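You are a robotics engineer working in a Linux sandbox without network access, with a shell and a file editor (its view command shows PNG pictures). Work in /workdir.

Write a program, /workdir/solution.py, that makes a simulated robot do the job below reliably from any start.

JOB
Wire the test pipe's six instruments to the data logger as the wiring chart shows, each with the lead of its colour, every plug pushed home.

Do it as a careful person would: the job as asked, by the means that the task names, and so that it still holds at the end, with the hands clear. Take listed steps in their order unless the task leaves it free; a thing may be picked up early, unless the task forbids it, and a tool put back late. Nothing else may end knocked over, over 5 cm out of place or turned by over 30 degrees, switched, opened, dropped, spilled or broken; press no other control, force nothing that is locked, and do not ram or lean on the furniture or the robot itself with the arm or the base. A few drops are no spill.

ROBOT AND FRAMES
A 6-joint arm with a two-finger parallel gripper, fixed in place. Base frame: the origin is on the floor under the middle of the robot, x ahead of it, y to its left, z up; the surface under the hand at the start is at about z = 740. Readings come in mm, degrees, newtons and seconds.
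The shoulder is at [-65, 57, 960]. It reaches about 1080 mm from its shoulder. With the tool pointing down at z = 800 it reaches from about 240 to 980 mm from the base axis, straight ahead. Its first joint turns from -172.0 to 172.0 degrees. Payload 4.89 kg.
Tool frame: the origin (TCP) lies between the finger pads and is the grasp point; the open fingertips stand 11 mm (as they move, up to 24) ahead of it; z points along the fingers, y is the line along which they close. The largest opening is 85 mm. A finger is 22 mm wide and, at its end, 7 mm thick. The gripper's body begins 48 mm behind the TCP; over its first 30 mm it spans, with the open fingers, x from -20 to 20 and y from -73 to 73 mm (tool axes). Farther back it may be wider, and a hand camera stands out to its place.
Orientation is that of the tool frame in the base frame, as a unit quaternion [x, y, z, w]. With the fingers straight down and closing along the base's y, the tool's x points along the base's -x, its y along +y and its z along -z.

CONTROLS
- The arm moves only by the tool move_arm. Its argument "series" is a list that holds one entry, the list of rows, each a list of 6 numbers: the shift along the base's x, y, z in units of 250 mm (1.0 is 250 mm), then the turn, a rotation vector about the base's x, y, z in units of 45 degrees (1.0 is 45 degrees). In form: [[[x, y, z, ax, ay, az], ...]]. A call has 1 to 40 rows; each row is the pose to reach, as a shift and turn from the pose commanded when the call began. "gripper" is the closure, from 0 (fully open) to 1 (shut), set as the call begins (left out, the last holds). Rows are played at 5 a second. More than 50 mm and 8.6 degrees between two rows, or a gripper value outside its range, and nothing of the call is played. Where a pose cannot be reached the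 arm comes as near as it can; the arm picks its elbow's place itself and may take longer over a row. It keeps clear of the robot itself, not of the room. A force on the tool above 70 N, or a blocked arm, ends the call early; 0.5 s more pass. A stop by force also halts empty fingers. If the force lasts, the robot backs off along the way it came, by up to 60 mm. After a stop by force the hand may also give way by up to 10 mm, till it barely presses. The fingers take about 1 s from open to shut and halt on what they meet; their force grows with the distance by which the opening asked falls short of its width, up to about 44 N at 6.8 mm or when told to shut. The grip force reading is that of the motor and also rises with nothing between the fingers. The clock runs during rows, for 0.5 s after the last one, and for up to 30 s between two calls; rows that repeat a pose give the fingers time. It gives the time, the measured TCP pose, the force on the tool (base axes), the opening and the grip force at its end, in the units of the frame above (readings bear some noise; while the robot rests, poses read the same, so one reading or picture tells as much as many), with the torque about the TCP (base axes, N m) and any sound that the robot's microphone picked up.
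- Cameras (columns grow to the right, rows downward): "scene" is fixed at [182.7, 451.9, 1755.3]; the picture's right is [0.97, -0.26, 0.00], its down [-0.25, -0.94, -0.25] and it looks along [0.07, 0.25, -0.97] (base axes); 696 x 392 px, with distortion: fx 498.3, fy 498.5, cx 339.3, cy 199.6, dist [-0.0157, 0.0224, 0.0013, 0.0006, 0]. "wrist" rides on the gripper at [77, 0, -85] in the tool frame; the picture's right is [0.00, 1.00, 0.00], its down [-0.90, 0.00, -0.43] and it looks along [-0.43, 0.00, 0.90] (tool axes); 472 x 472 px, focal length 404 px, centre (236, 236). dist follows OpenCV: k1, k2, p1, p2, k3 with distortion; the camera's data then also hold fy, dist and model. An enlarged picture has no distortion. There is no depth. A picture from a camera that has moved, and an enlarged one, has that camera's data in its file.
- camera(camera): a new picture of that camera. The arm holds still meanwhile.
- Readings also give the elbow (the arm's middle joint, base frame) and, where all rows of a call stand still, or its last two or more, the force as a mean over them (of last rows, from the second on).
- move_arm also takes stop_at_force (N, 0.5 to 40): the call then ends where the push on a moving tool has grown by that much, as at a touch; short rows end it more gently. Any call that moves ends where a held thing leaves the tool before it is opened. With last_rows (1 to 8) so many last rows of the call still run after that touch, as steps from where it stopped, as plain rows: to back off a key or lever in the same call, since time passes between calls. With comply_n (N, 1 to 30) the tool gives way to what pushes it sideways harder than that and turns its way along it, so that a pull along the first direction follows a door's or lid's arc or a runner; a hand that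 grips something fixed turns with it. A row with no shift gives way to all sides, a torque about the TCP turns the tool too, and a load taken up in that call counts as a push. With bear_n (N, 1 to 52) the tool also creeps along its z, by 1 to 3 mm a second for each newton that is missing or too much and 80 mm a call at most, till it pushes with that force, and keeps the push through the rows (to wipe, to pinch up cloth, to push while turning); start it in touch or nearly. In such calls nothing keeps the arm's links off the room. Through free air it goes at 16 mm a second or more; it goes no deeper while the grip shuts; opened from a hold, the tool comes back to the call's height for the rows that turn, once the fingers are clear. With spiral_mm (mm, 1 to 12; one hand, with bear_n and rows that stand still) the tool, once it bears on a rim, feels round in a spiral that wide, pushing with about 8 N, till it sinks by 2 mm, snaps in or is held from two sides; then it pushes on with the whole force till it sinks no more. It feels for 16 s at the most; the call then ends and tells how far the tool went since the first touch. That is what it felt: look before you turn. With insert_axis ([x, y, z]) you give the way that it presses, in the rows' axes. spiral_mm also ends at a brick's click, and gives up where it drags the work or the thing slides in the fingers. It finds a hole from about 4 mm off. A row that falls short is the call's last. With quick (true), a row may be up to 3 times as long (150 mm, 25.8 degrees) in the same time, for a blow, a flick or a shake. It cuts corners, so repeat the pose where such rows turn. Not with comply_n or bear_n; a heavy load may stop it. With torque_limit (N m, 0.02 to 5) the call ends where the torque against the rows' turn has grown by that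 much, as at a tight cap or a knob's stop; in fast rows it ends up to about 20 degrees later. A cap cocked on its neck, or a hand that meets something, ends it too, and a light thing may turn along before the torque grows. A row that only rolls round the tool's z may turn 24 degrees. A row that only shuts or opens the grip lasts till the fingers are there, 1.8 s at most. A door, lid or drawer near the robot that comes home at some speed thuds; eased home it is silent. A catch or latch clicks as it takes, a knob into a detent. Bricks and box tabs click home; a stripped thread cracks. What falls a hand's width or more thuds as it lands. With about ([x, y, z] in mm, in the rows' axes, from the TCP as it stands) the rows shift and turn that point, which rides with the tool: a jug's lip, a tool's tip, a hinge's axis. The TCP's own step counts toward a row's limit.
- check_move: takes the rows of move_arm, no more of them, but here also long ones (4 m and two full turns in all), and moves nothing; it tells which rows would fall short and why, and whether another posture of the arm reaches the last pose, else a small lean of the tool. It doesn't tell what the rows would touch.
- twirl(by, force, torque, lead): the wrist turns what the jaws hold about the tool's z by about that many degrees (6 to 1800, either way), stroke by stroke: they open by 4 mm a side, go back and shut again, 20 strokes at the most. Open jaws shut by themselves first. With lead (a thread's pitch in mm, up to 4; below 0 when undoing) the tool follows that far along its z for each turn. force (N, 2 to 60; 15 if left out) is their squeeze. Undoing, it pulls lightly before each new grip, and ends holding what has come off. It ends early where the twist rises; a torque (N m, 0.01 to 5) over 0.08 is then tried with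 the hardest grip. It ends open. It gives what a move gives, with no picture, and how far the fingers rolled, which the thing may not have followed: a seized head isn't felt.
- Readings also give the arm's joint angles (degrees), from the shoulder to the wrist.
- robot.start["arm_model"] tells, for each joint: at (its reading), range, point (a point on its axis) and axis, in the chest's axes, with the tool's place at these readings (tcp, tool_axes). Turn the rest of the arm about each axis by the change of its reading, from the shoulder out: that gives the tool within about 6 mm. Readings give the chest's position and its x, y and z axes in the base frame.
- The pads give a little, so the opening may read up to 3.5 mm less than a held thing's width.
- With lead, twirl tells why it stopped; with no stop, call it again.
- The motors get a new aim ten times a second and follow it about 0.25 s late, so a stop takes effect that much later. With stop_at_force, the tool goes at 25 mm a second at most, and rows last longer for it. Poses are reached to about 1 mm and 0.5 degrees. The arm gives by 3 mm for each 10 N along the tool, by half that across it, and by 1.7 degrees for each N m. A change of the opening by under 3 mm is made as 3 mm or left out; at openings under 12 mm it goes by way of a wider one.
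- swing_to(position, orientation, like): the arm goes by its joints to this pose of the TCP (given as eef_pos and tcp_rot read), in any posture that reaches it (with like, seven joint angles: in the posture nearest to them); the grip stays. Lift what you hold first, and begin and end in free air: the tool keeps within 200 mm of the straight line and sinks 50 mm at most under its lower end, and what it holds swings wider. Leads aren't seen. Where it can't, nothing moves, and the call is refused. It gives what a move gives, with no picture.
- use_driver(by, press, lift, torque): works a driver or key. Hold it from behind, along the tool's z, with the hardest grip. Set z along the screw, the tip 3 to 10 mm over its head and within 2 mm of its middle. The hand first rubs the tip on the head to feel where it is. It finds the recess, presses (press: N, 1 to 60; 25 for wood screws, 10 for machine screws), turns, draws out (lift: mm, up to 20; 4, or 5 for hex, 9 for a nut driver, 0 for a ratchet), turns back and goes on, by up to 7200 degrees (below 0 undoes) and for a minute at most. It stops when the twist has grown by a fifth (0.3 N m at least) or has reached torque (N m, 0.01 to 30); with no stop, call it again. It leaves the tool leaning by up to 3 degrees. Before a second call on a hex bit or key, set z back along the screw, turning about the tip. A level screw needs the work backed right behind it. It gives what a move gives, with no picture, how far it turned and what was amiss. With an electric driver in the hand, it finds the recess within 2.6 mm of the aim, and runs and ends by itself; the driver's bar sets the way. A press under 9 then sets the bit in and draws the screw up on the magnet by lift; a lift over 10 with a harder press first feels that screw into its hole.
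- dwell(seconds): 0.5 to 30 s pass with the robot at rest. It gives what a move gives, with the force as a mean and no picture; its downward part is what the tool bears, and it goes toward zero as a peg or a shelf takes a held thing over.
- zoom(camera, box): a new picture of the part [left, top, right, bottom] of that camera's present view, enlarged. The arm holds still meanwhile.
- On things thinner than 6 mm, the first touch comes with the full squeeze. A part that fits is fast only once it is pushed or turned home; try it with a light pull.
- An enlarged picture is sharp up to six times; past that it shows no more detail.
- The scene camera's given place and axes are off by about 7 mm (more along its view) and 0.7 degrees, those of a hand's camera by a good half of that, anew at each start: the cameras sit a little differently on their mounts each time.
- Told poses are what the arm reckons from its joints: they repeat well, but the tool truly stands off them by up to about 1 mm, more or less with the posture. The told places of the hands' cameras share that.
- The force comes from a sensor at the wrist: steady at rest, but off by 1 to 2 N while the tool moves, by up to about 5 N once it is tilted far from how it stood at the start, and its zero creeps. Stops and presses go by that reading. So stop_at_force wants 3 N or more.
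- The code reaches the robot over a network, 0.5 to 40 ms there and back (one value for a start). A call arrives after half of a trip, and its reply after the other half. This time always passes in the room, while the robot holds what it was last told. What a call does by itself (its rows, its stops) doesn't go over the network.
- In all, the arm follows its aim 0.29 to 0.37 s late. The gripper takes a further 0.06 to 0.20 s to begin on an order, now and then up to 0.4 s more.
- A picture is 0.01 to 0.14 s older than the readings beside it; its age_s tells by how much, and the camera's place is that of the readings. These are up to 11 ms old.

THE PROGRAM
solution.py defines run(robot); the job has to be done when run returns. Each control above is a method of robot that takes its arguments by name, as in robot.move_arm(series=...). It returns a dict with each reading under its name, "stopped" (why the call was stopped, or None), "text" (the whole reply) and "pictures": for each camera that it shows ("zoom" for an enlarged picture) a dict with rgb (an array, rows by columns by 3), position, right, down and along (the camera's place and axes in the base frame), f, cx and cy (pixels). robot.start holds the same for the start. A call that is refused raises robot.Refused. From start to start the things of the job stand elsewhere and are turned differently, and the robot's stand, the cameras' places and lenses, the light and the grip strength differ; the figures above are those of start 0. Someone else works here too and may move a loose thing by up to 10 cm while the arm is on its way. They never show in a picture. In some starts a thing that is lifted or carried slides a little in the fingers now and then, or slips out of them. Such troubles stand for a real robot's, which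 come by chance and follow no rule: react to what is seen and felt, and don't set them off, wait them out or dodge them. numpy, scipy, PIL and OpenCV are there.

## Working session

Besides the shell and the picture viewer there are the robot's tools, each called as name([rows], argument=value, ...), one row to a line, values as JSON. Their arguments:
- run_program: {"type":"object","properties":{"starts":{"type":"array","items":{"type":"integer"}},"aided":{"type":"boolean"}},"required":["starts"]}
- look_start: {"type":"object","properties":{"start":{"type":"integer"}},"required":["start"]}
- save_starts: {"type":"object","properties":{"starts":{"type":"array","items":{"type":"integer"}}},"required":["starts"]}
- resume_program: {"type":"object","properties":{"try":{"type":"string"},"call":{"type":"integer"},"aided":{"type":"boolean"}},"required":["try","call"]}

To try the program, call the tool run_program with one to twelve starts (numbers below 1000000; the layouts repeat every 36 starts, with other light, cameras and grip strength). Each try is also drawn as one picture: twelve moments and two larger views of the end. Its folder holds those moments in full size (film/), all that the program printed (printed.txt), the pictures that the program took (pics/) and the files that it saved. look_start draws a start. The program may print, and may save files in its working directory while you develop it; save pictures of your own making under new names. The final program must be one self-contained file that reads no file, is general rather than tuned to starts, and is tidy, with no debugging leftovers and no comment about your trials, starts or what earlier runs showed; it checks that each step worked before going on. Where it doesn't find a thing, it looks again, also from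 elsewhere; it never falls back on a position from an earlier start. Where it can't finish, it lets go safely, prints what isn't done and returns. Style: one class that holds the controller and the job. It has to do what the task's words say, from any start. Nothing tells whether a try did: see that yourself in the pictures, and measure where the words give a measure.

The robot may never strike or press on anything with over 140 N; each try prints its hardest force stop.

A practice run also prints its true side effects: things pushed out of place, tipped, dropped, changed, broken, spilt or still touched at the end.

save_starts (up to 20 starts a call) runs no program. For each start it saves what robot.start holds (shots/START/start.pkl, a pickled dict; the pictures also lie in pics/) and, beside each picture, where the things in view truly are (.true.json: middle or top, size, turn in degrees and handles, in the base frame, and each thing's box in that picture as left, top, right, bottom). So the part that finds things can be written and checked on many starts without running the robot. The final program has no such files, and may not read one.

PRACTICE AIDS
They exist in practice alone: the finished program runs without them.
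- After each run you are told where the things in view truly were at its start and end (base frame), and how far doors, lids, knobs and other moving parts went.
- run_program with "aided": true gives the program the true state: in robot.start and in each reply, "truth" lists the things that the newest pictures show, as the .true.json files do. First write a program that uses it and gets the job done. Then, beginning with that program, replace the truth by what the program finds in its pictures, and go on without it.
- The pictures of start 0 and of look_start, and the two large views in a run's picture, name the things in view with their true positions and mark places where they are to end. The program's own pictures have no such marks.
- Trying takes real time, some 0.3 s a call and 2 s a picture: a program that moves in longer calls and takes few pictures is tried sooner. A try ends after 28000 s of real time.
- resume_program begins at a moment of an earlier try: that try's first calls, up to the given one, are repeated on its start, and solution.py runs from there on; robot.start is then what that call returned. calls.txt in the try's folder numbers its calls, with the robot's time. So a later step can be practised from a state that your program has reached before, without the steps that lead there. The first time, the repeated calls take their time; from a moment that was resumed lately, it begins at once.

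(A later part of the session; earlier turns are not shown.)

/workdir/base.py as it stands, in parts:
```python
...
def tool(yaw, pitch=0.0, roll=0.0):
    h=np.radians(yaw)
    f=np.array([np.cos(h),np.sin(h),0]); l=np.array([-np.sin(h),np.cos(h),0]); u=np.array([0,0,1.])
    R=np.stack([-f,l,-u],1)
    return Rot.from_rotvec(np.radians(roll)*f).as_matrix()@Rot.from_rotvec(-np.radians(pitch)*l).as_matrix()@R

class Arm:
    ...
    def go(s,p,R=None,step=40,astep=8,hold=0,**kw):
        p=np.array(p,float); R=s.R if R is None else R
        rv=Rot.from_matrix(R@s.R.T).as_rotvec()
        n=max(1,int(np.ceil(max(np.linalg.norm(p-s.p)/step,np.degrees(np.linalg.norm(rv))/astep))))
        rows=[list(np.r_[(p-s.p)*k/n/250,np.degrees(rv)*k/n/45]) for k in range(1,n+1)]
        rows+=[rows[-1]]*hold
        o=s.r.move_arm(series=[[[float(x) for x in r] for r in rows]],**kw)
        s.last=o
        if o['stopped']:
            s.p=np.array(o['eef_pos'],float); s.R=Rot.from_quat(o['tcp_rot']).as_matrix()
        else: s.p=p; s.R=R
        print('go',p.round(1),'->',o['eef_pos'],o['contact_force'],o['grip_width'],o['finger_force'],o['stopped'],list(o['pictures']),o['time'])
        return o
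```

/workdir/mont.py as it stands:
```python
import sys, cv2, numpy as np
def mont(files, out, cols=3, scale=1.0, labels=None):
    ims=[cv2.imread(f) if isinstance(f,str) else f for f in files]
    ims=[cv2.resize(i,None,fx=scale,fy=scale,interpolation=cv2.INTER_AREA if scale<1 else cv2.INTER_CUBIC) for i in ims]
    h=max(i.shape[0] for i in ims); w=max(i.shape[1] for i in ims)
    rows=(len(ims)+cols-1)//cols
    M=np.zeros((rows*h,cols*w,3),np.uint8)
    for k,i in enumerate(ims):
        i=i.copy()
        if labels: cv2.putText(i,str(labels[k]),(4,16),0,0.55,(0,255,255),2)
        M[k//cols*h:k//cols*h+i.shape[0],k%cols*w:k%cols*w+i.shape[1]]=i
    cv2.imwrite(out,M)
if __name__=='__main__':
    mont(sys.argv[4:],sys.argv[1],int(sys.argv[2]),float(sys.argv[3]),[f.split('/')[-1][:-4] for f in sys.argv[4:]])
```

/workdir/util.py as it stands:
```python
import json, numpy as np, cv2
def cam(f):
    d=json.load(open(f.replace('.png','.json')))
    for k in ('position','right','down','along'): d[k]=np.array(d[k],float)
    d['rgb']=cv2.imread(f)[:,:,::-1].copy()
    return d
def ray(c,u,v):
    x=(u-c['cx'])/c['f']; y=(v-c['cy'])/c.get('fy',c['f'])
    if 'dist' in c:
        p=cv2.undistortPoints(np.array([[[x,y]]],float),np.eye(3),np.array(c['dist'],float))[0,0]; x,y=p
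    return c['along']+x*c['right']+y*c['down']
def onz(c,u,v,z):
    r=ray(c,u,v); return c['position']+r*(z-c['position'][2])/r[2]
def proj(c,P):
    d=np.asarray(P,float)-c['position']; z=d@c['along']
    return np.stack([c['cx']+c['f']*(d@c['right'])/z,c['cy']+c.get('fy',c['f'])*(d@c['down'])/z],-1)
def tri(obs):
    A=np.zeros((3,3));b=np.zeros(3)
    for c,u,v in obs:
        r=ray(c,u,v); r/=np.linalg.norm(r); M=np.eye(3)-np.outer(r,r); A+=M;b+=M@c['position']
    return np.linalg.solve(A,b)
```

View /workdir/tmp/a.png

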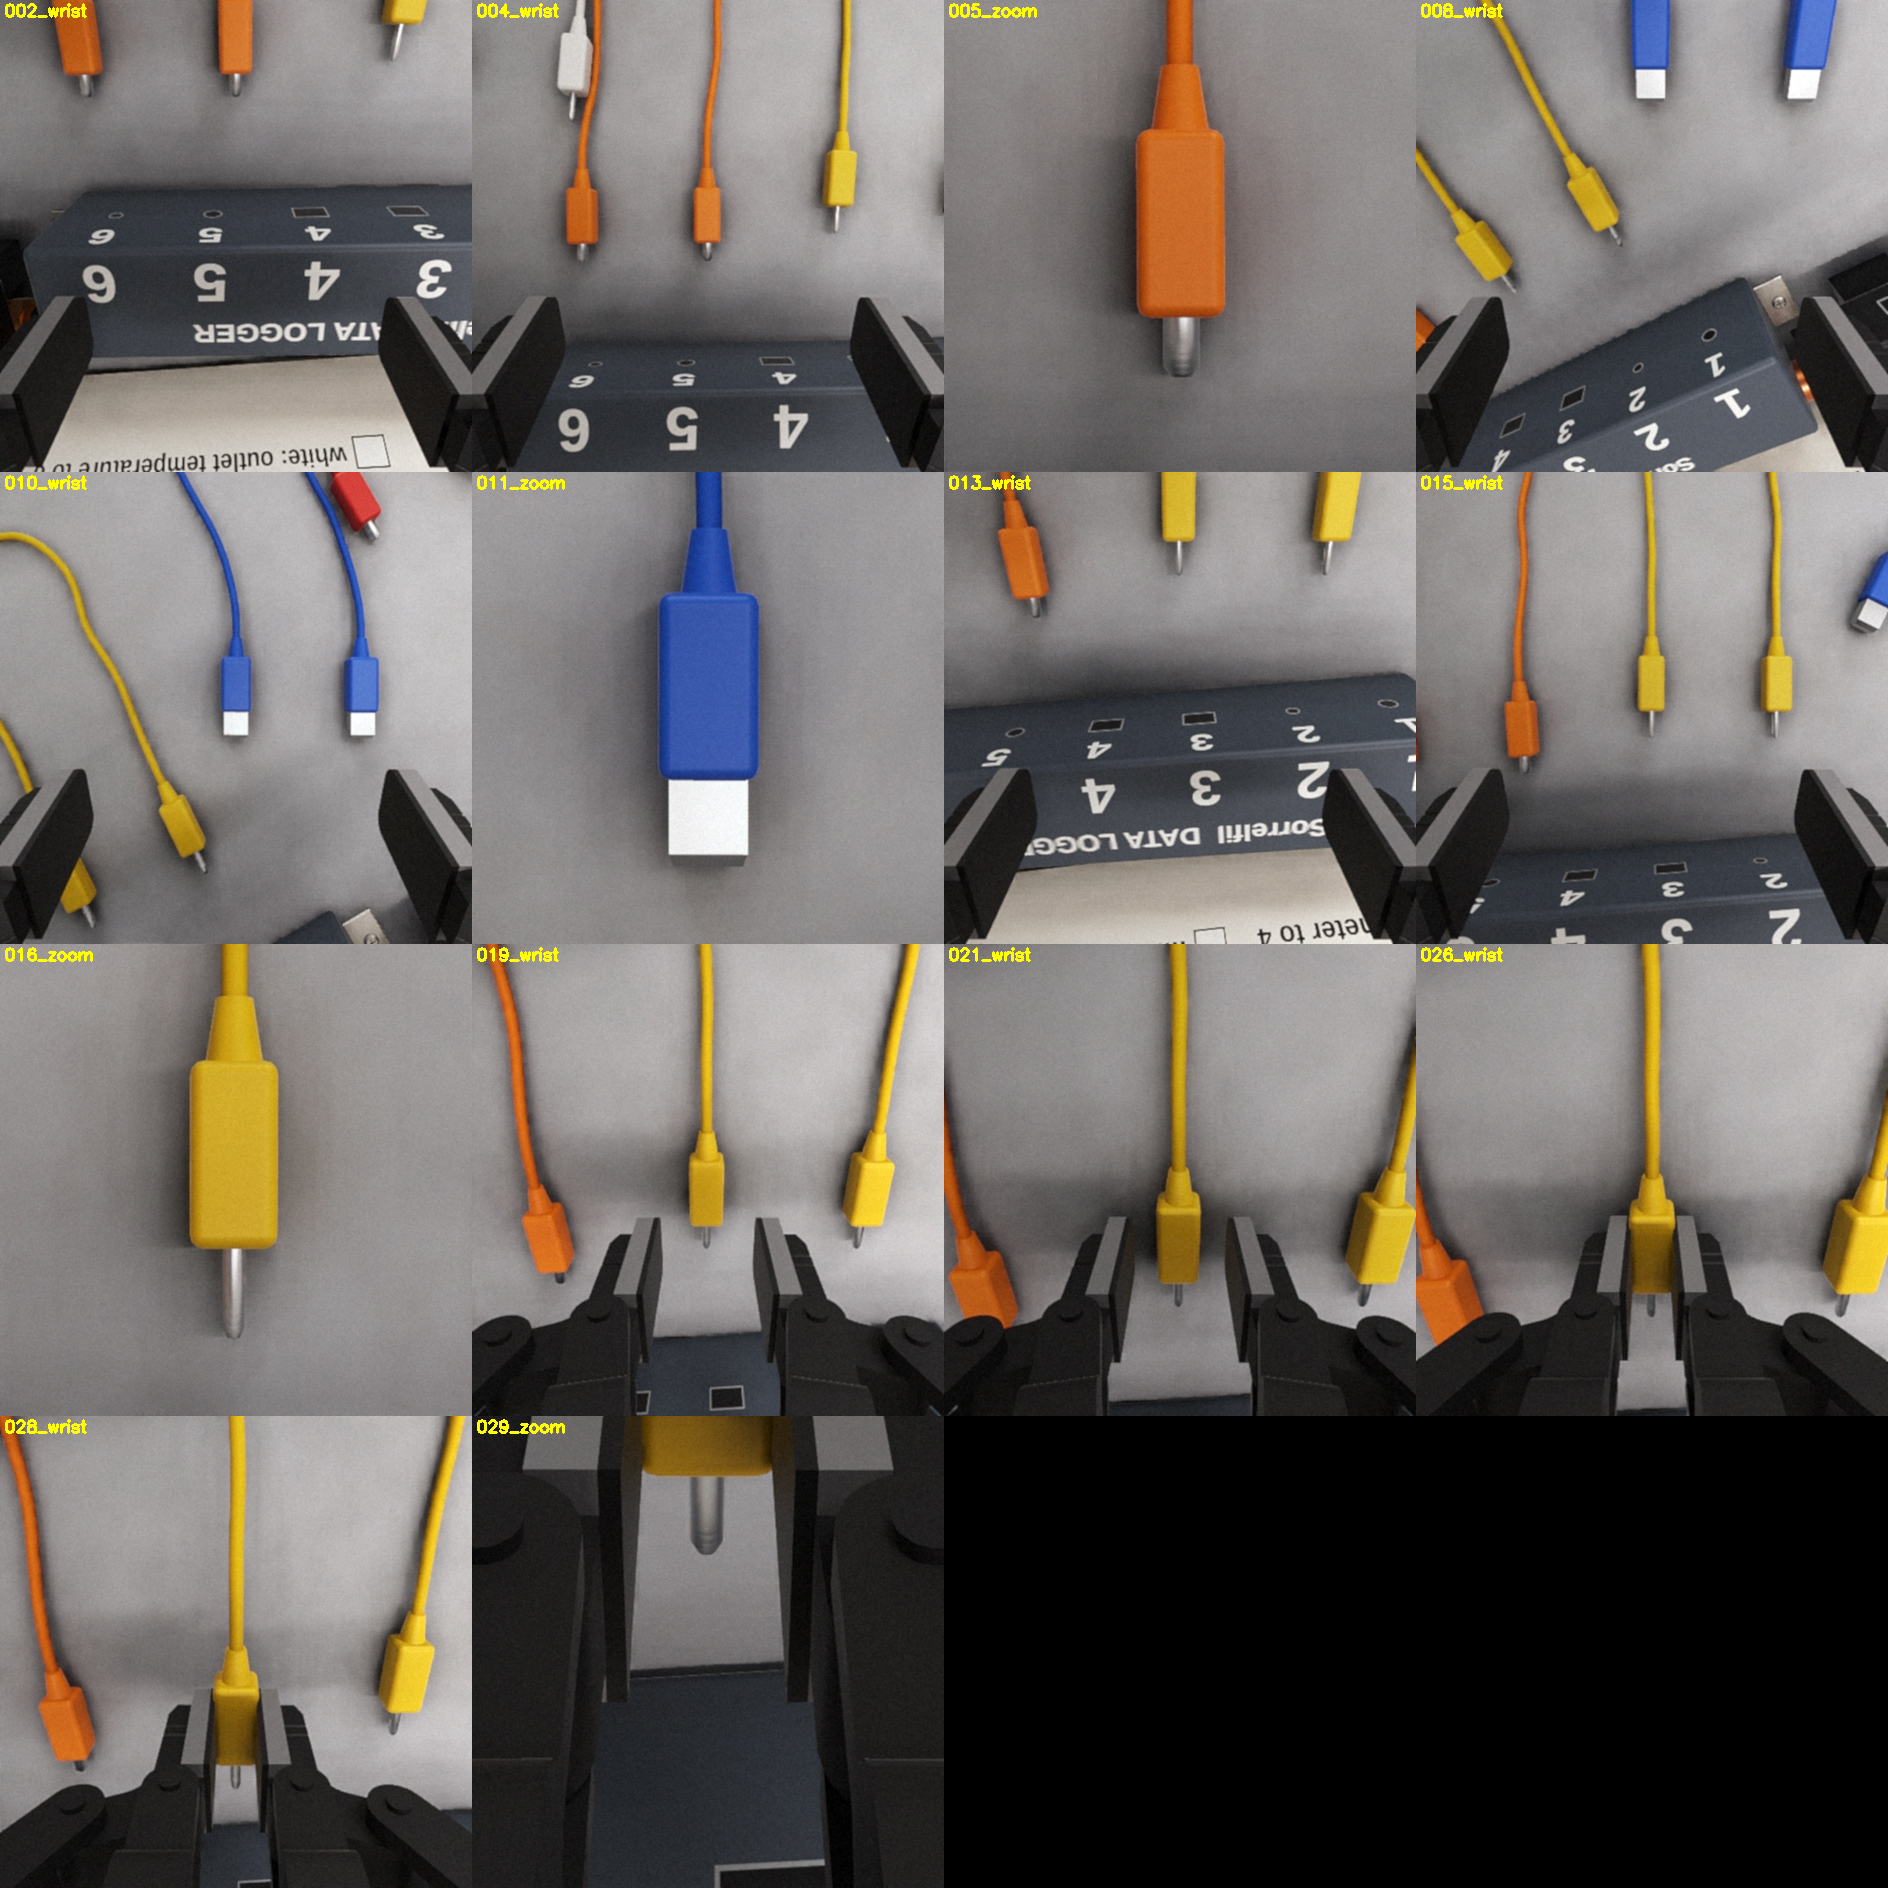

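```bash
cd /workdir && cat base.py > solution.py; cat >> solution.py <<'E'

def run(robot):
    a=Arm(robot)
    z=np.array([0,0,1.])
    yaw=45
    f=np.array([np.cos(np.radians(yaw)),np.sin(np.radians(yaw)),0]); r=np.array([f[1],-f[0],0])
    S=np.array([359.7,740.8,775.])
    T=S-26*f+19.3*z
    a.go(T-12*f,tool(yaw),step=20,hold=2)
    robot.zoom(camera='wrist',box=[166,332,306,472])
    a.go(T-3*f,hold=2)
    robot.zoom(camera='wrist',box=[166,332,306,472])
    for d in range(-1,22,2):
        o=a.go(T+d*f,hold=2)
        F=np.array(o['mean force']); p=np.array(o['eef_pos'])-T
        print('   d',d,'pos',np.array([p@f,p@r,p[2]]).round(1),'F',np.array([F@f,F@r,F[2]]).round(1),o['wrist_torque'],[k for k in o if k not in robot.start], [l for l in o['text'].split('\n') if 'sound' in l or 'hear' in l or 'click' in l])
        if F@f<-30: break
    robot.zoom(camera='wrist',box=[166,332,306,472])
    print(o['text'])
    a.go(a.p-3*f,hold=2)
    a.go(a.p,gripper=0.72,hold=2)
    a.go(a.p+40*z)
    robot.camera(camera='wrist')
E
```

```text
(no output)
```

resume_program(try="runs/005_start0", call=24)

```text
start 0: the program ran to its end; ended at 42 s after 21 calls; force stops 0; side effects: none; picture: runs/006_start0/film.png
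truly, at the start (base frame, mm): red lead middle [7.0, 696.0, 743.0]; red plug middle [61.0, 793.0, 746.0], turned -46.0 degrees; red plug middle [105.0, 747.0, 746.0], turned -46.0 degrees; yellow lead middle [229.0, 610.0, 743.0]; yellow plug middle [291.0, 704.0, 746.0], turned -50.0 degrees; yellow plug middle [332.0, 655.0, 746.0], turned -50.0 degrees; blue lead middle [111.0, 697.0, 743.0]; blue plug middle [199.0, 774.0, 746.0], turned -76.0 degrees; blue plug middle [214.0, 712.0, 746.0], turned -76.0 degrees; green lead middle [406.0, 358.0, 743.0]; green plug middle [491.0, 431.0, 746.0], turned -66.0 degrees; green plug middle [518.0, 373.0, 746.0], turned -66.0 degrees; orange lead middle [333.0, 526.0, 743.0]; orange plug middle [391.0, 618.0, 746.0], turned -46.0 degrees; orange plug middle [436.0, 572.0, 746.0], turned -46.0 degrees; white lead middle [320.0, 425.0, 743.0]
truly, at the end (base frame, mm): red lead middle [7.0, 696.0, 743.0]; red plug middle [61.0, 793.0, 746.0], turned -46.0 degrees; red plug middle [105.0, 747.0, 746.0], turned -46.0 degrees; yellow lead middle [263.0, 653.0, 751.0]; yellow plug middle [305.0, 739.0, 746.0], turned -49.0 degrees; yellow plug middle [352.0, 734.0, 776.0], turned -45.0 degrees; blue lead middle [111.0, 697.0, 743.0]; blue plug middle [199.0, 774.0, 746.0], turned -76.0 degrees; blue plug middle [214.0, 712.0, 746.0], turned -76.0 degrees; green lead middle [406.0, 358.0, 743.0]; green plug middle [491.0, 431.0, 746.0], turned -66.0 degrees; green plug middle [518.0, 373.0, 746.0], turned -66.0 degrees; orange lead middle [333.0, 526.0, 743.0]; orange plug middle [391.0, 618.0, 746.0], turned -46.0 degrees; white lead middle [320.0, 425.0, 743.0]; white plug middle [385.0, 518.0, 746.0], turned -51.0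 degrees
794.3] [-3.1, -3.4, 1.6] 12.8 43.8 None [] 26.5
   d 3 pos [ 2.  -0.1  0. ] F [-4.3  0.1  1.5] [-0.02, -0.04, 0.0] ['mean force'] []
go [344.9 726.  794.3] -> [342.9, 724.3, 794.7] [-7.2, -7.5, 3.0] 12.8 43.8 None [] 27.8
   d 5 pos [ 2.5 -0.2  0.4] F [-10.    0.3   2.9] [-0.07, 0.0, 0.0] ['mean force'] []
go [346.3 727.4 794.3] -> [345.2, 726.8, 795.4] [-5.3, -3.8, 1.8] 12.8 43.6 None [] 29.1
   d 7 pos [ 5.8 -0.4  1.1] F [-6.4 -1.2  2.1] [0.09, -0.05, 0.05] ['mean force'] []
go [347.7 728.8 794.3] -> [346.9, 728.4, 795.2] [-3.0, -2.7, 2.2] 12.8 43.6 None [] 30.4
   d 9 pos [ 8.2 -0.3  0.9] F [-4.1 -0.5  2.1] [0.05, -0.06, 0.01] ['mean force'] []
go [349.1 730.2 794.3] -> [347.5, 729.0, 795.4] [-5.7, -3.8, 2.7] 12.8 43.5 None [] 31.7
   d 11 pos [ 9.  -0.3  1.1] F [-6.7 -0.9  2.9] [-0.02, -0.08, 0.01] ['mean force'] []
go [350.5 731.6 794.3] -> [348.1, 729.7, 795.5] [-8.4, -6.5, 3.4] 12.8 43.9 None [] 33.0
   d 13 pos [ 9.9 -0.4  1.2] F [-10.3  -1.1   3.5] [-0.05, 0.01, 0.02] ['mean force'] []
go [351.9 733.  794.3] -> [348.8, 730.3, 795.5] [-9.6, -10.5, 4.1] 12.8 44.0 None [] 34.2
   d 15 pos [10.9 -0.3  1.2] F [-14.2   0.2   3.8] [-0.08, 0.08, -0.02] ['mean force'] []
go [353.3 734.4 794.3] -> [351.3, 732.8, 795.2] [-7.3, -6.3, 3.3] 12.8 44.0 None [] 35.5
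   d 17 pos [14.4 -0.3  0.9] F [-10.1  -0.7   3.1] [-0.05, -0.05, 0.02] ['mean force', 'heard'] ['heard: snap']
go [354.8 735.9 794.3] -> [351.8, 733.3, 795.3] [-9.8, -10.2, 4.7] 12.8 43.9 None [] 36.8
   d 19 pos [15.1 -0.3  1. ] F [-13.7   0.3   4.8] [-0.11, -0.01, 0.0] ['mean force'] []
go [356.2 737.3 794.3] -> [351.7, 733.5, 795.5] [-12.0, -14.4, 6.1] 12.8 44.0 None [] 38.1
   d 21 pos [15.2 -0.5  1.2] F [-18.5   1.8   5.9] [-0.18, -0.03, -0.02] ['mean force'] []
time: 38.1
eef_pos: [351.7, 733.5, 795.5]
tcp_rot: [-0.381, 0.925, -0.003, -0.005]
contact_force: [-12.0, -14.4, 6.1]
mean force: [-11.8, -14.3, 5.88]
wrist_torque: [-0.18, -0.03, -0.02]
grip_width: 12.8
finger_force: 44.0
joint angles: [58.5, 52.0, 0.0, 65.8, 117.1, 89.9, 13.7]
elbow: [229.1, 289.0, 1220.8]
joints allow a turn about the tool's z of: [160.0, -180.0]
chest position: [-0.4, -0.1, 960.1]
chest axes: [[1.0, 0.0, 0.0003], [0.0, 1.0, 0.0005], [-0.0003, -0.0005, 1.0]]
go [354.  735.1 794.3] -> [351.6, 733.3, 795.4] [-7.2, -6.6, 3.2] 12.8 43.7 None [] 39.4
go [354.  735.1 794.3] -> [351.6, 733.3, 795.4] [-0.3, -0.1, 0.4] 23.5 0.1 None [] 41.3
go [354.  735.1 834.3] -> [354.3, 735.3, 834.8] [-0.4, 0.2, -0.4] 23.5 0.0 None [] 42.2
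```

```bash
cd /workdir; R=$(ls -d runs/* | tail -1); cat runs/005_start0/calls.txt | tail -8; python3 mont.py tmp/a.png 4 1.0 $(ls $R/pics/*.png | tail -4)
```

```text
20 15.6 s move_arm
21 16.5 s move_arm
22 18.3 s move_arm
23 18.4 s camera
24 19.6 s move_arm
25 19.7 s camera
26 19.7 s zoom
27 19.7 s camera
```

View /workdir/tmp/a.png

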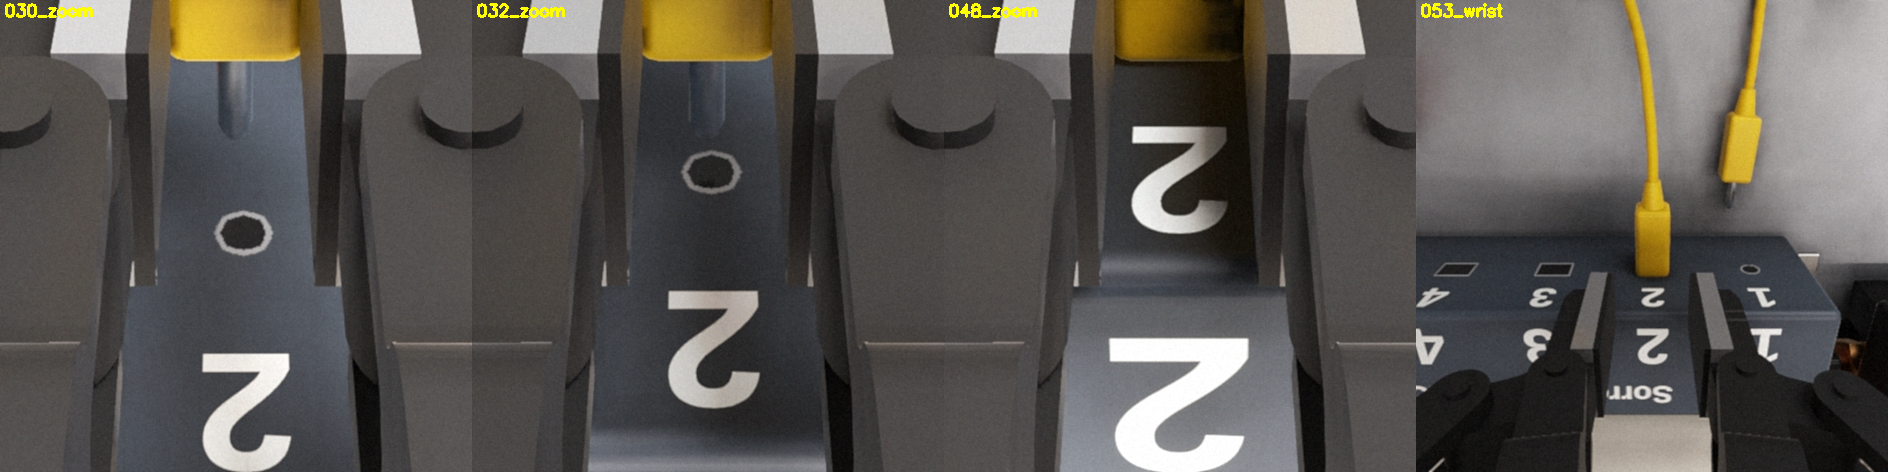

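```bash
cd /workdir && cat >> util.py <<'E'
def projd(c,P):
    d=np.asarray(P,float)-c['position']; z=d@c['along']
    x=(d@c['right'])/z; y=(d@c['down'])/z
    if 'dist' in c:
        k1,k2,p1,p2,k3=c['dist']; r2=x*x+y*y; g=1+k1*r2+k2*r2**2+k3*r2**3
        x,y=x*g+2*p1*x*y+p2*(r2+2*x*x),y*g+p1*(r2+2*y*y)+2*p2*x*y
    return np.stack([c['cx']+c['f']*x,c['cy']+c.get('fy',c['f'])*y],-1)
def rect(c,O,A,B,ar,br,s,grid=None):
    a=np.arange(ar[0],ar[1],s); b=np.arange(br[1],br[0],-s)
    P=O+a[None,:,None]*A+b[:,None,None]*B
    uv=projd(c,P).astype(np.float32)
    im=cv2.remap(np.ascontiguousarray(c['rgb'][:,:,::-1]),uv[...,0],uv[...,1],cv2.INTER_CUBIC)
    if grid:
        for x in range(int(np.ceil(ar[0]/grid)*grid),int(ar[1]),grid):
            k=int((x-ar[0])/s); im[::4,k]=(0,255,0); cv2.putText(im,str(x),(k+2,10),0,0.35,(0,255,255),1)
        for y in range(int(np.ceil(br[0]/grid)*grid),int(br[1]),grid):
            k=min(int((br[1]-y)/s),len(im)-1); im[k,::4]=(0,255,0); cv2.putText(im,str(y),(0,k-2),0,0.35,(0,255,255),1)
    return im
E
python3 -c "
from util import *
from mont import mont
P='runs/004_start0/pics/'
c={k:cam(P+k+'.png') for k in ['000_scene','002_wrist','004_wrist','007_wrist','009_wrist','011_wrist','015_wrist','018_wrist','021_wrist']}
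yaw=45
f=np.array([np.cos(np.radians(yaw)),np.sin(np.radians(yaw)),0]); r=np.array([f[1],-f[0],0]);z=np.array([0,0,1.])
O=np.array([402.6,698.2,740])
ims=[rect(c['002_wrist'],O+64*z,r,f,(-150,150),(-30,100),0.33,20),rect(c['004_wrist'],O+62*z,r,f,(-380,-80),(-30,100),0.33,20),
rect(c['021_wrist'],O,r,z,(-150,150),(-30,100),0.33,20),rect(c['018_wrist'],O+15*f,r,z,(-380,-80),(-30,100),0.33,20),
rect(c['000_scene'],O,r,f,(-700,700),(-520,300),1.55,100),rect(c['000_scene'],O+62*z,r,f,(-450,450),(-200,300),1,50)]
mont(ims,'tmp/a.png',2)
"
```

```text
(no output)
```

View /workdir/tmp/a.png

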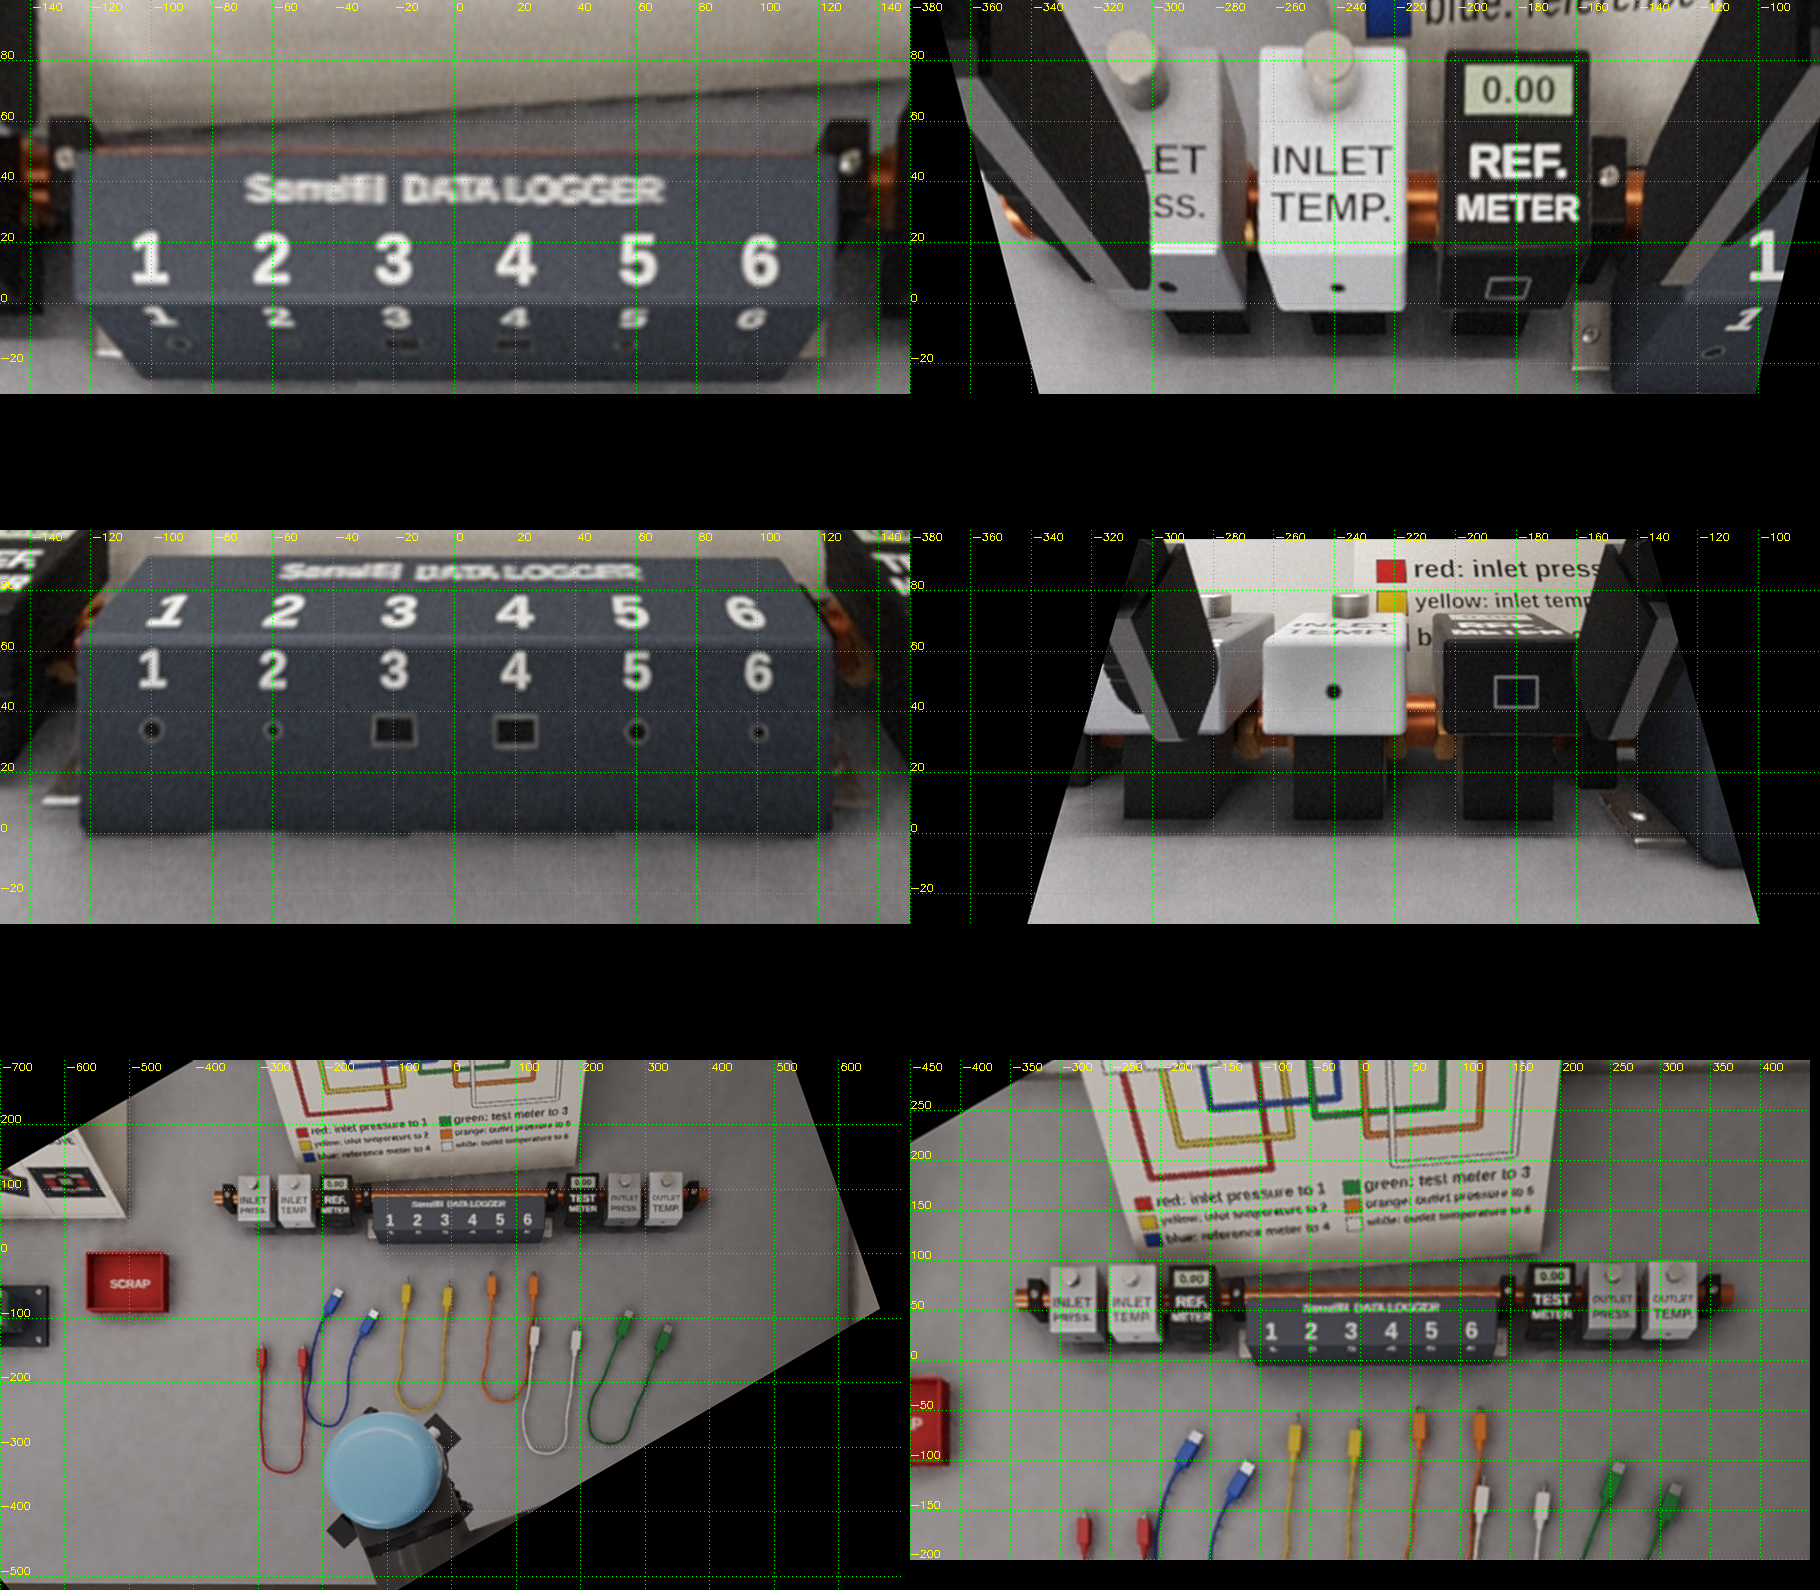

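```bash
cd /workdir && cat > t_rig.py <<'E'
import pickle, time, numpy as np, cv2
from util import projd
from mont import mont
TABLE=740.
def rig_pattern():
    pts=[]
    for x in range(-108,109,24):
        pts+=[(x,28,65,0.),(x,0,22,0.),(x,-28,0,.8)]
    for s in(-1,1):
        for dx in(-10,10):
            pts+=[(s*180+dx,28,63,0.),(s*180+dx,16,42,0.)]
            for x in(240,300):
                pts+=[(s*x+dx,30,63,.9),(s*x+dx,58,63,.9)]
        for x in(180,240,300):
            pts+=[(s*x,-20,0,.8),(s*x,24,14,0.)]
        pts+=[(s*338,58,45,0.),(s*400,40,0,.8),(s*400,0,0,.8)]
    a=np.array(pts,float); return a[:,:3],a[:,3]
def score(c,L,poses):
    P,w=rig_pattern(); w=w-w.mean(); w/=np.linalg.norm(w)
    out=[]
    for q in np.array_split(poses,max(1,len(poses)//8000)):
        cs,sn=np.cos(q[:,2:3]),np.sin(q[:,2:3])
        W=np.stack([q[:,:1]+P[:,0]*sn+P[:,1]*cs,q[:,1:2]-P[:,0]*cs+P[:,1]*sn,np.broadcast_to(P[:,2]+TABLE,(len(q),len(P)))],-1)
        uv=projd(c,W).astype(np.float32)
        uv[((W-c['position'])@c['along'])<50]=-9
        v=cv2.remap(L,uv[...,0],uv[...,1],cv2.INTER_LINEAR,borderValue=np.nan)
        ok=np.isfinite(v); v=np.where(ok,v,0)
        v=(v-v.sum(1,keepdims=True)/np.maximum(ok.sum(1,keepdims=True),1))*ok
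        out.append(v@w/np.sqrt((v*v).sum(1)+0.01*len(P)))
    return np.concatenate(out)
def find(c):
    g=c['rgb'].astype(np.float32).mean(2); L=np.minimum(g/np.median(g),1.2)
    x,y,a=np.meshgrid(np.arange(-1000,1000,16.),np.arange(-1000,1000,16.),np.radians(np.arange(-40,41,4.)))
    r=np.hypot(x,y); k=(r>550)&(r<1000)
    poses=np.stack([x[k],y[k],(np.arctan2(y,x)+a)[k]],1)
    uv=projd(c,np.c_[poses[:,:2],np.full(len(poses),TABLE)]); h,w=g.shape
    poses=poses[(uv[:,0]>0)&(uv[:,0]<w)&(uv[:,1]>0)&(uv[:,1]<h)&((np.c_[poses[:,:2],np.full(len(poses),TABLE)]-c['position'])@c['along']>50)]
    s=score(c,cv2.GaussianBlur(L,(0,0),2),poses)
    res=[]
    for _ in range(4):
        p=poses[s.argmax()]; s[np.hypot(*(poses[:,:2]-p[:2]).T)<50]=-1
        d=np.stack(np.meshgrid(np.arange(-24,25,4.),np.arange(-24,25,4.),np.radians(np.arange(-5,5.1,1))),-1).reshape(-1,3)+p
        t=score(c,cv2.GaussianBlur(L,(0,0),1.2),d); res.append((t.max(),d[t.argmax()]))
    res.sort(key=lambda r:-r[0]); return res
if __name__=='__main__':
    ims=[];R={}
    for i in range(36):
        c=pickle.load(open(f'shots/{i}/start.pkl','rb'))['pictures']['scene']
        t=time.time(); res=find(c); s,p=res[0]; R[i]=p
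        sec=[r[0] for r in res if np.hypot(*(r[1][:2]-p[:2]))>60]
        print(i,round(s,2),round(sec[0],2) if sec else None,p[:2].round(),np.degrees(p[2]).round(1),np.hypot(*p[:2]).round(),np.degrees(np.arctan2(p[1],p[0])).round(),round(time.time()-t,1))
    pickle.dump(R,open('tmp/rigs.pkl','wb'))
E
python3 t_rig.py
```

```text
0 0.87 0.64 [416. 700.] 45.7 814.0 59.0 1.0
1 0.8 0.72 [480. 612.] 45.9 778.0 52.0 0.4
2 0.79 0.56 [476. 668.] 42.3 820.0 55.0 0.4
3 0.85 0.67 [436. 752.] 45.4 869.0 60.0 0.4
4 0.87 0.62 [488. 668.] 44.7 827.0 54.0 0.3
5 0.77 0.54 [384. 688.] 46.0 788.0 61.0 0.3
6 0.81 0.63 [740. 296.] -0.3 797.0 22.0 0.5
7 0.85 0.51 [472. 708.] 45.5 851.0 56.0 0.3
8 0.78 0.55 [736. 260.] -1.1 781.0 19.0 0.4
9 0.84 0.55 [468. 704.] 44.9 845.0 56.0 0.4
10 0.88 0.55 [388. 704.] 45.6 804.0 61.0 0.3
11 0.83 0.72 [732. 260.] -0.1 777.0 20.0 0.4
12 0.86 0.54 [472. 688.] 44.9 834.0 56.0 0.3
13 0.87 0.65 [436. 684.] 45.1 811.0 57.0 0.3
14 0.83 0.65 [392. 716.] 46.2 816.0 61.0 0.4
15 0.8 0.57 [732. 252.] 0.9 774.0 19.0 0.3
16 0.87 0.71 [428. 672.] 44.5 797.0 58.0 0.3
17 0.82 0.56 [436. 672.] 44.5 801.0 57.0 0.6
18 0.8 0.57 [460. 704.] 44.4 841.0 57.0 0.6
19 0.87 0.56 [400. 708.] 44.6 813.0 61.0 0.6
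20 0.83 0.56 [380. 728.] 45.7 821.0 62.0 0.5
21 0.82 0.6 [404. 696.] 45.6 805.0 60.0 0.6
22 0.85 0.82 [940. -52.] 41.6 941.0 -3.0 0.7
23 0.79 0.6 [340. 720.] 45.2 796.0 65.0 0.4
24 0.83 0.61 [384. 712.] 44.6 809.0 62.0 0.5
25 0.78 0.72 [688. 280.] -1.1 743.0 22.0 0.4
26 0.79 0.56 [432. 636.] 40.8 769.0 56.0 0.4
27 0.84 0.62 [744. 220.] 0.2 776.0 16.0 0.4
28 0.87 0.67 [512. 676.] 44.5 848.0 53.0 0.3
29 0.81 0.66 [424. 676.] 45.1 798.0 58.0 0.6
30 0.84 0.55 [464. 696.] 44.8 836.0 56.0 0.4
31 0.87 0.7 [744. 304.] 0.8 804.0 22.0 0.3
32 0.86 0.56 [476. 712.] 44.5 856.0 56.0 0.4
33 0.83 0.74 [728. 212.] -0.6 758.0 16.0 0.9
34 0.83 0.7 [732. 120.] -0.9 742.0 9.0 0.4
35 0.79 0.7 [740. 196.] 0.4 766.0 15.0 0.4
```

```bash
cd /workdir && sed -i "s/        print('go',p.round(1)/        if getattr(s,'v',1): print('go',p.round(1)/" base.py && cat base.py > solution.py; cat >> solution.py <<'E'

def run(robot):
    a=Arm(robot); a.v=0
    z=np.array([0,0,1.])
    yaw=45
    f=np.array([np.cos(np.radians(yaw)),np.sin(np.radians(yaw)),0]); r=np.array([f[1],-f[0],0])
    S=np.array([359.7,740.8,775.])
    T=S-26*f+19.3*z+1*f-0.3*r+0.9*z
    def rep(n,o):
        F=np.array(o['contact_force']); p=np.array(o['eef_pos'])-T
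        print(n,'pos',np.array([p@f,p@r,p[2]]).round(1),'F',np.array([F@f,F@r,F[2]]).round(1),o.get('heard'),(o['stopped'] or '')[:60],o['time'])
    a.go(T-12*f,tool(yaw),step=20)
    for dr,dz in((0,0),(1.5,0),(2.5,0),(3.5,0),(0,2.5),(0,-2.5)):
        a.go(T-4*f+dr*r+dz*z)
        rep((dr,dz),a.go(T+8*f+dr*r+dz*z,step=2,hold=1))
        a.go(T-6*f+dr*r+dz*z,step=4)
    a.go(T-2*f+3.5*r)
    o=a.go(a.p,hold=3,bear_n=20,spiral_mm=5,insert_axis=[float(x) for x in f])
    rep('spiral',o); print(o['text'][-700:])
    a.p=np.array(o['eef_pos'])
    o=a.go(a.p,hold=1); rep('rest',o)
    for k in range(6):
        o=a.go(a.p-2*f,hold=1); rep('pull',o)
    robot.zoom(camera='wrist',box=[136,250,336,450])
E
```

```text
(no output)
```

resume_program(try="runs/005_start0", call=24)

```text
start 0: the program ran to its end; ended at 65 s after 29 calls; force stops 0; side effects: tl yellow lead is still touched; picture: runs/007_start0/film.png
truly, at the start (base frame, mm): red lead middle [7.0, 696.0, 743.0]; red plug middle [61.0, 793.0, 746.0], turned -46.0 degrees; red plug middle [105.0, 747.0, 746.0], turned -46.0 degrees; yellow lead middle [229.0, 610.0, 743.0]; yellow plug middle [291.0, 704.0, 746.0], turned -50.0 degrees; yellow plug middle [332.0, 655.0, 746.0], turned -50.0 degrees; blue lead middle [111.0, 697.0, 743.0]; blue plug middle [199.0, 774.0, 746.0], turned -76.0 degrees; blue plug middle [214.0, 712.0, 746.0], turned -76.0 degrees; green lead middle [406.0, 358.0, 743.0]; green plug middle [491.0, 431.0, 746.0], turned -66.0 degrees; green plug middle [518.0, 373.0, 746.0], turned -66.0 degrees; orange lead middle [333.0, 526.0, 743.0]; orange plug middle [391.0, 618.0, 746.0], turned -46.0 degrees; orange plug middle [436.0, 572.0, 746.0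], turned -46.0 degrees; white lead middle [320.0, 425.0, 743.0]
truly, at the end (base frame, mm): red lead middle [7.0, 696.0, 743.0]; red plug middle [61.0, 793.0, 746.0], turned -46.0 degrees; red plug middle [105.0, 747.0, 746.0], turned -46.0 degrees; yellow lead middle [251.0, 655.0, 753.0]; yellow plug middle [308.0, 742.0, 746.0], turned -54.0 degrees; yellow plug middle [341.0, 723.0, 777.0], turned -45.0 degrees; blue lead middle [111.0, 697.0, 743.0]; blue plug middle [199.0, 774.0, 746.0], turned -76.0 degrees; blue plug middle [214.0, 712.0, 746.0], turned -76.0 degrees; green lead middle [406.0, 358.0, 743.0]; green plug middle [491.0, 431.0, 746.0], turned -66.0 degrees; green plug middle [518.0, 373.0, 746.0], turned -66.0 degrees; orange lead middle [333.0, 526.0, 743.0]; orange plug middle [391.0, 618.0, 746.0], turned -46.0 degrees; white lead middle [320.0, 425.0, 743.0]; white plug middle [385.0, 518.0, 746.0], turned -51.0 degrees
(0, 0) pos [ 7.3 -0.1  0.3] F [-4.5 -0.9  0.8] None  24.4
(1.5, 0) pos [7.1 0.1 0.1] F [-3.7 -3.5  0.3] None  29.1
(2.5, 0) pos [7.  0.2 0.1] F [-3.6 -5.4  0.9] None  33.7
(3.5, 0) pos [0.5 3.4 0.4] F [-26.1   2.6   6.3] None  38.4
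(0, 2.5) pos [6.8 0.1 0.5] F [-3.5 -0.6 -3.1] None  43.0
(0, -2.5) pos [ 0.6 -0.1 -2.5] F [-26.4   2.8   5.5] None  47.6
spiral pos [11.4  0.4  1.4] F [-1.8  0.8 -0.1] None stopped in row 4: it sank and bears again, or is held from t 57.5
time: 57.5
eef_pos: [350.1, 731.1, 796.6]
tcp_rot: [-0.384, 0.923, -0.007, -0.034]
contact_force: [-0.7, -1.9, -0.1]
mean force: [-6.94, -6.58, 0.49]
wrist_torque: [0.1, -0.11, 0.0]
grip_width: 12.8
finger_force: 43.5
joint angles: [58.0, 52.6, 0.0, 63.7, 112.6, 88.3, 12.8]
elbow: [233.3, 290.0, 1217.9]
joints allow a turn about the tool's z of: [160.0, -180.0]
the tool went since the first touch: [5.3, 10.0, 1.5]
chest position: [-0.1, 0.3, 960.1]
chest axes: [[1.0, -0.0001, 0.0], [0.0001, 1.0, 0.0], [0.0, 0.0, 1.0]]
stopped in row 4: it sank and bears again, or is held from two sides; the commanded pose is now the measured one
rest pos [11.4  0.4  1.4] F [-1.4  0.  -0.3] None  58.6
pull pos [11.4  0.4  1.4] F [ 3.   0.4 -1. ] None  59.7
pull pos [11.1  0.4  1.3] F [10.  -0.6 -2.2] None  60.8
pull pos [6.8 0.4 2. ] F [ 4.9 -0.2  0.2] None  61.9
pull pos [3.  0.5 1.5] F [-0.5  0.5  2. ] None  63.0
pull pos [1.9 0.2 1.2] F [-0.6 -0.1 -0.1] None  64.0
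pull pos [-0.5  0.   1. ] F [-0.4  0.3 -0.2] None  65.1
```

```bash
cd /workdir; python3 -c "
import pickle,numpy as np
from scipy.spatial.transform import Rotation as Rot
for i in range(0,36,6):
    d=pickle.load(open(f'shots/{i}/start.pkl','rb')); c=d['pictures']['wrist']; R=Rot.from_quat(d['tcp_rot']).as_matrix()
    print((R.T@(c['position']-d['eef_pos'])).round(1),(R.T@c['along']).round(4),(R.T@c['right']).round(4))
from mont import mont
r=range(0,36,3)
mont([f'shots/{i}/pics/000_wrist.png' for i in r],'tmp/a.png',4,0.9,list(r))
"
```

```text
[ 76.6   0.4 -84.6] [-4.288e-01 -5.000e-04  9.034e-01] [-1.8e-03  1.0e+00 -3.0e-04]
[ 77.1   0.3 -85. ] [-4.296e-01  3.000e-04  9.030e-01] [-8.e-04  1.e+00 -7.e-04]
[ 77.4  -0.2 -84.7] [-4.292e-01  6.000e-04  9.032e-01] [-2.e-04  1.e+00 -8.e-04]
[ 76.4   0.7 -84.8] [-4.328e-01  9.000e-04  9.014e-01] [ 1.e-03  1.e+00 -4.e-04]
[ 76.6   0.5 -84.8] [-4.311e-01 -7.000e-04  9.023e-01] [-1.e-03  1.e+00  3.e-04]
[ 77.1  -0.3 -84.7] [-0.4303  0.0014  0.9027] [ 0.      1.     -0.0015]
```

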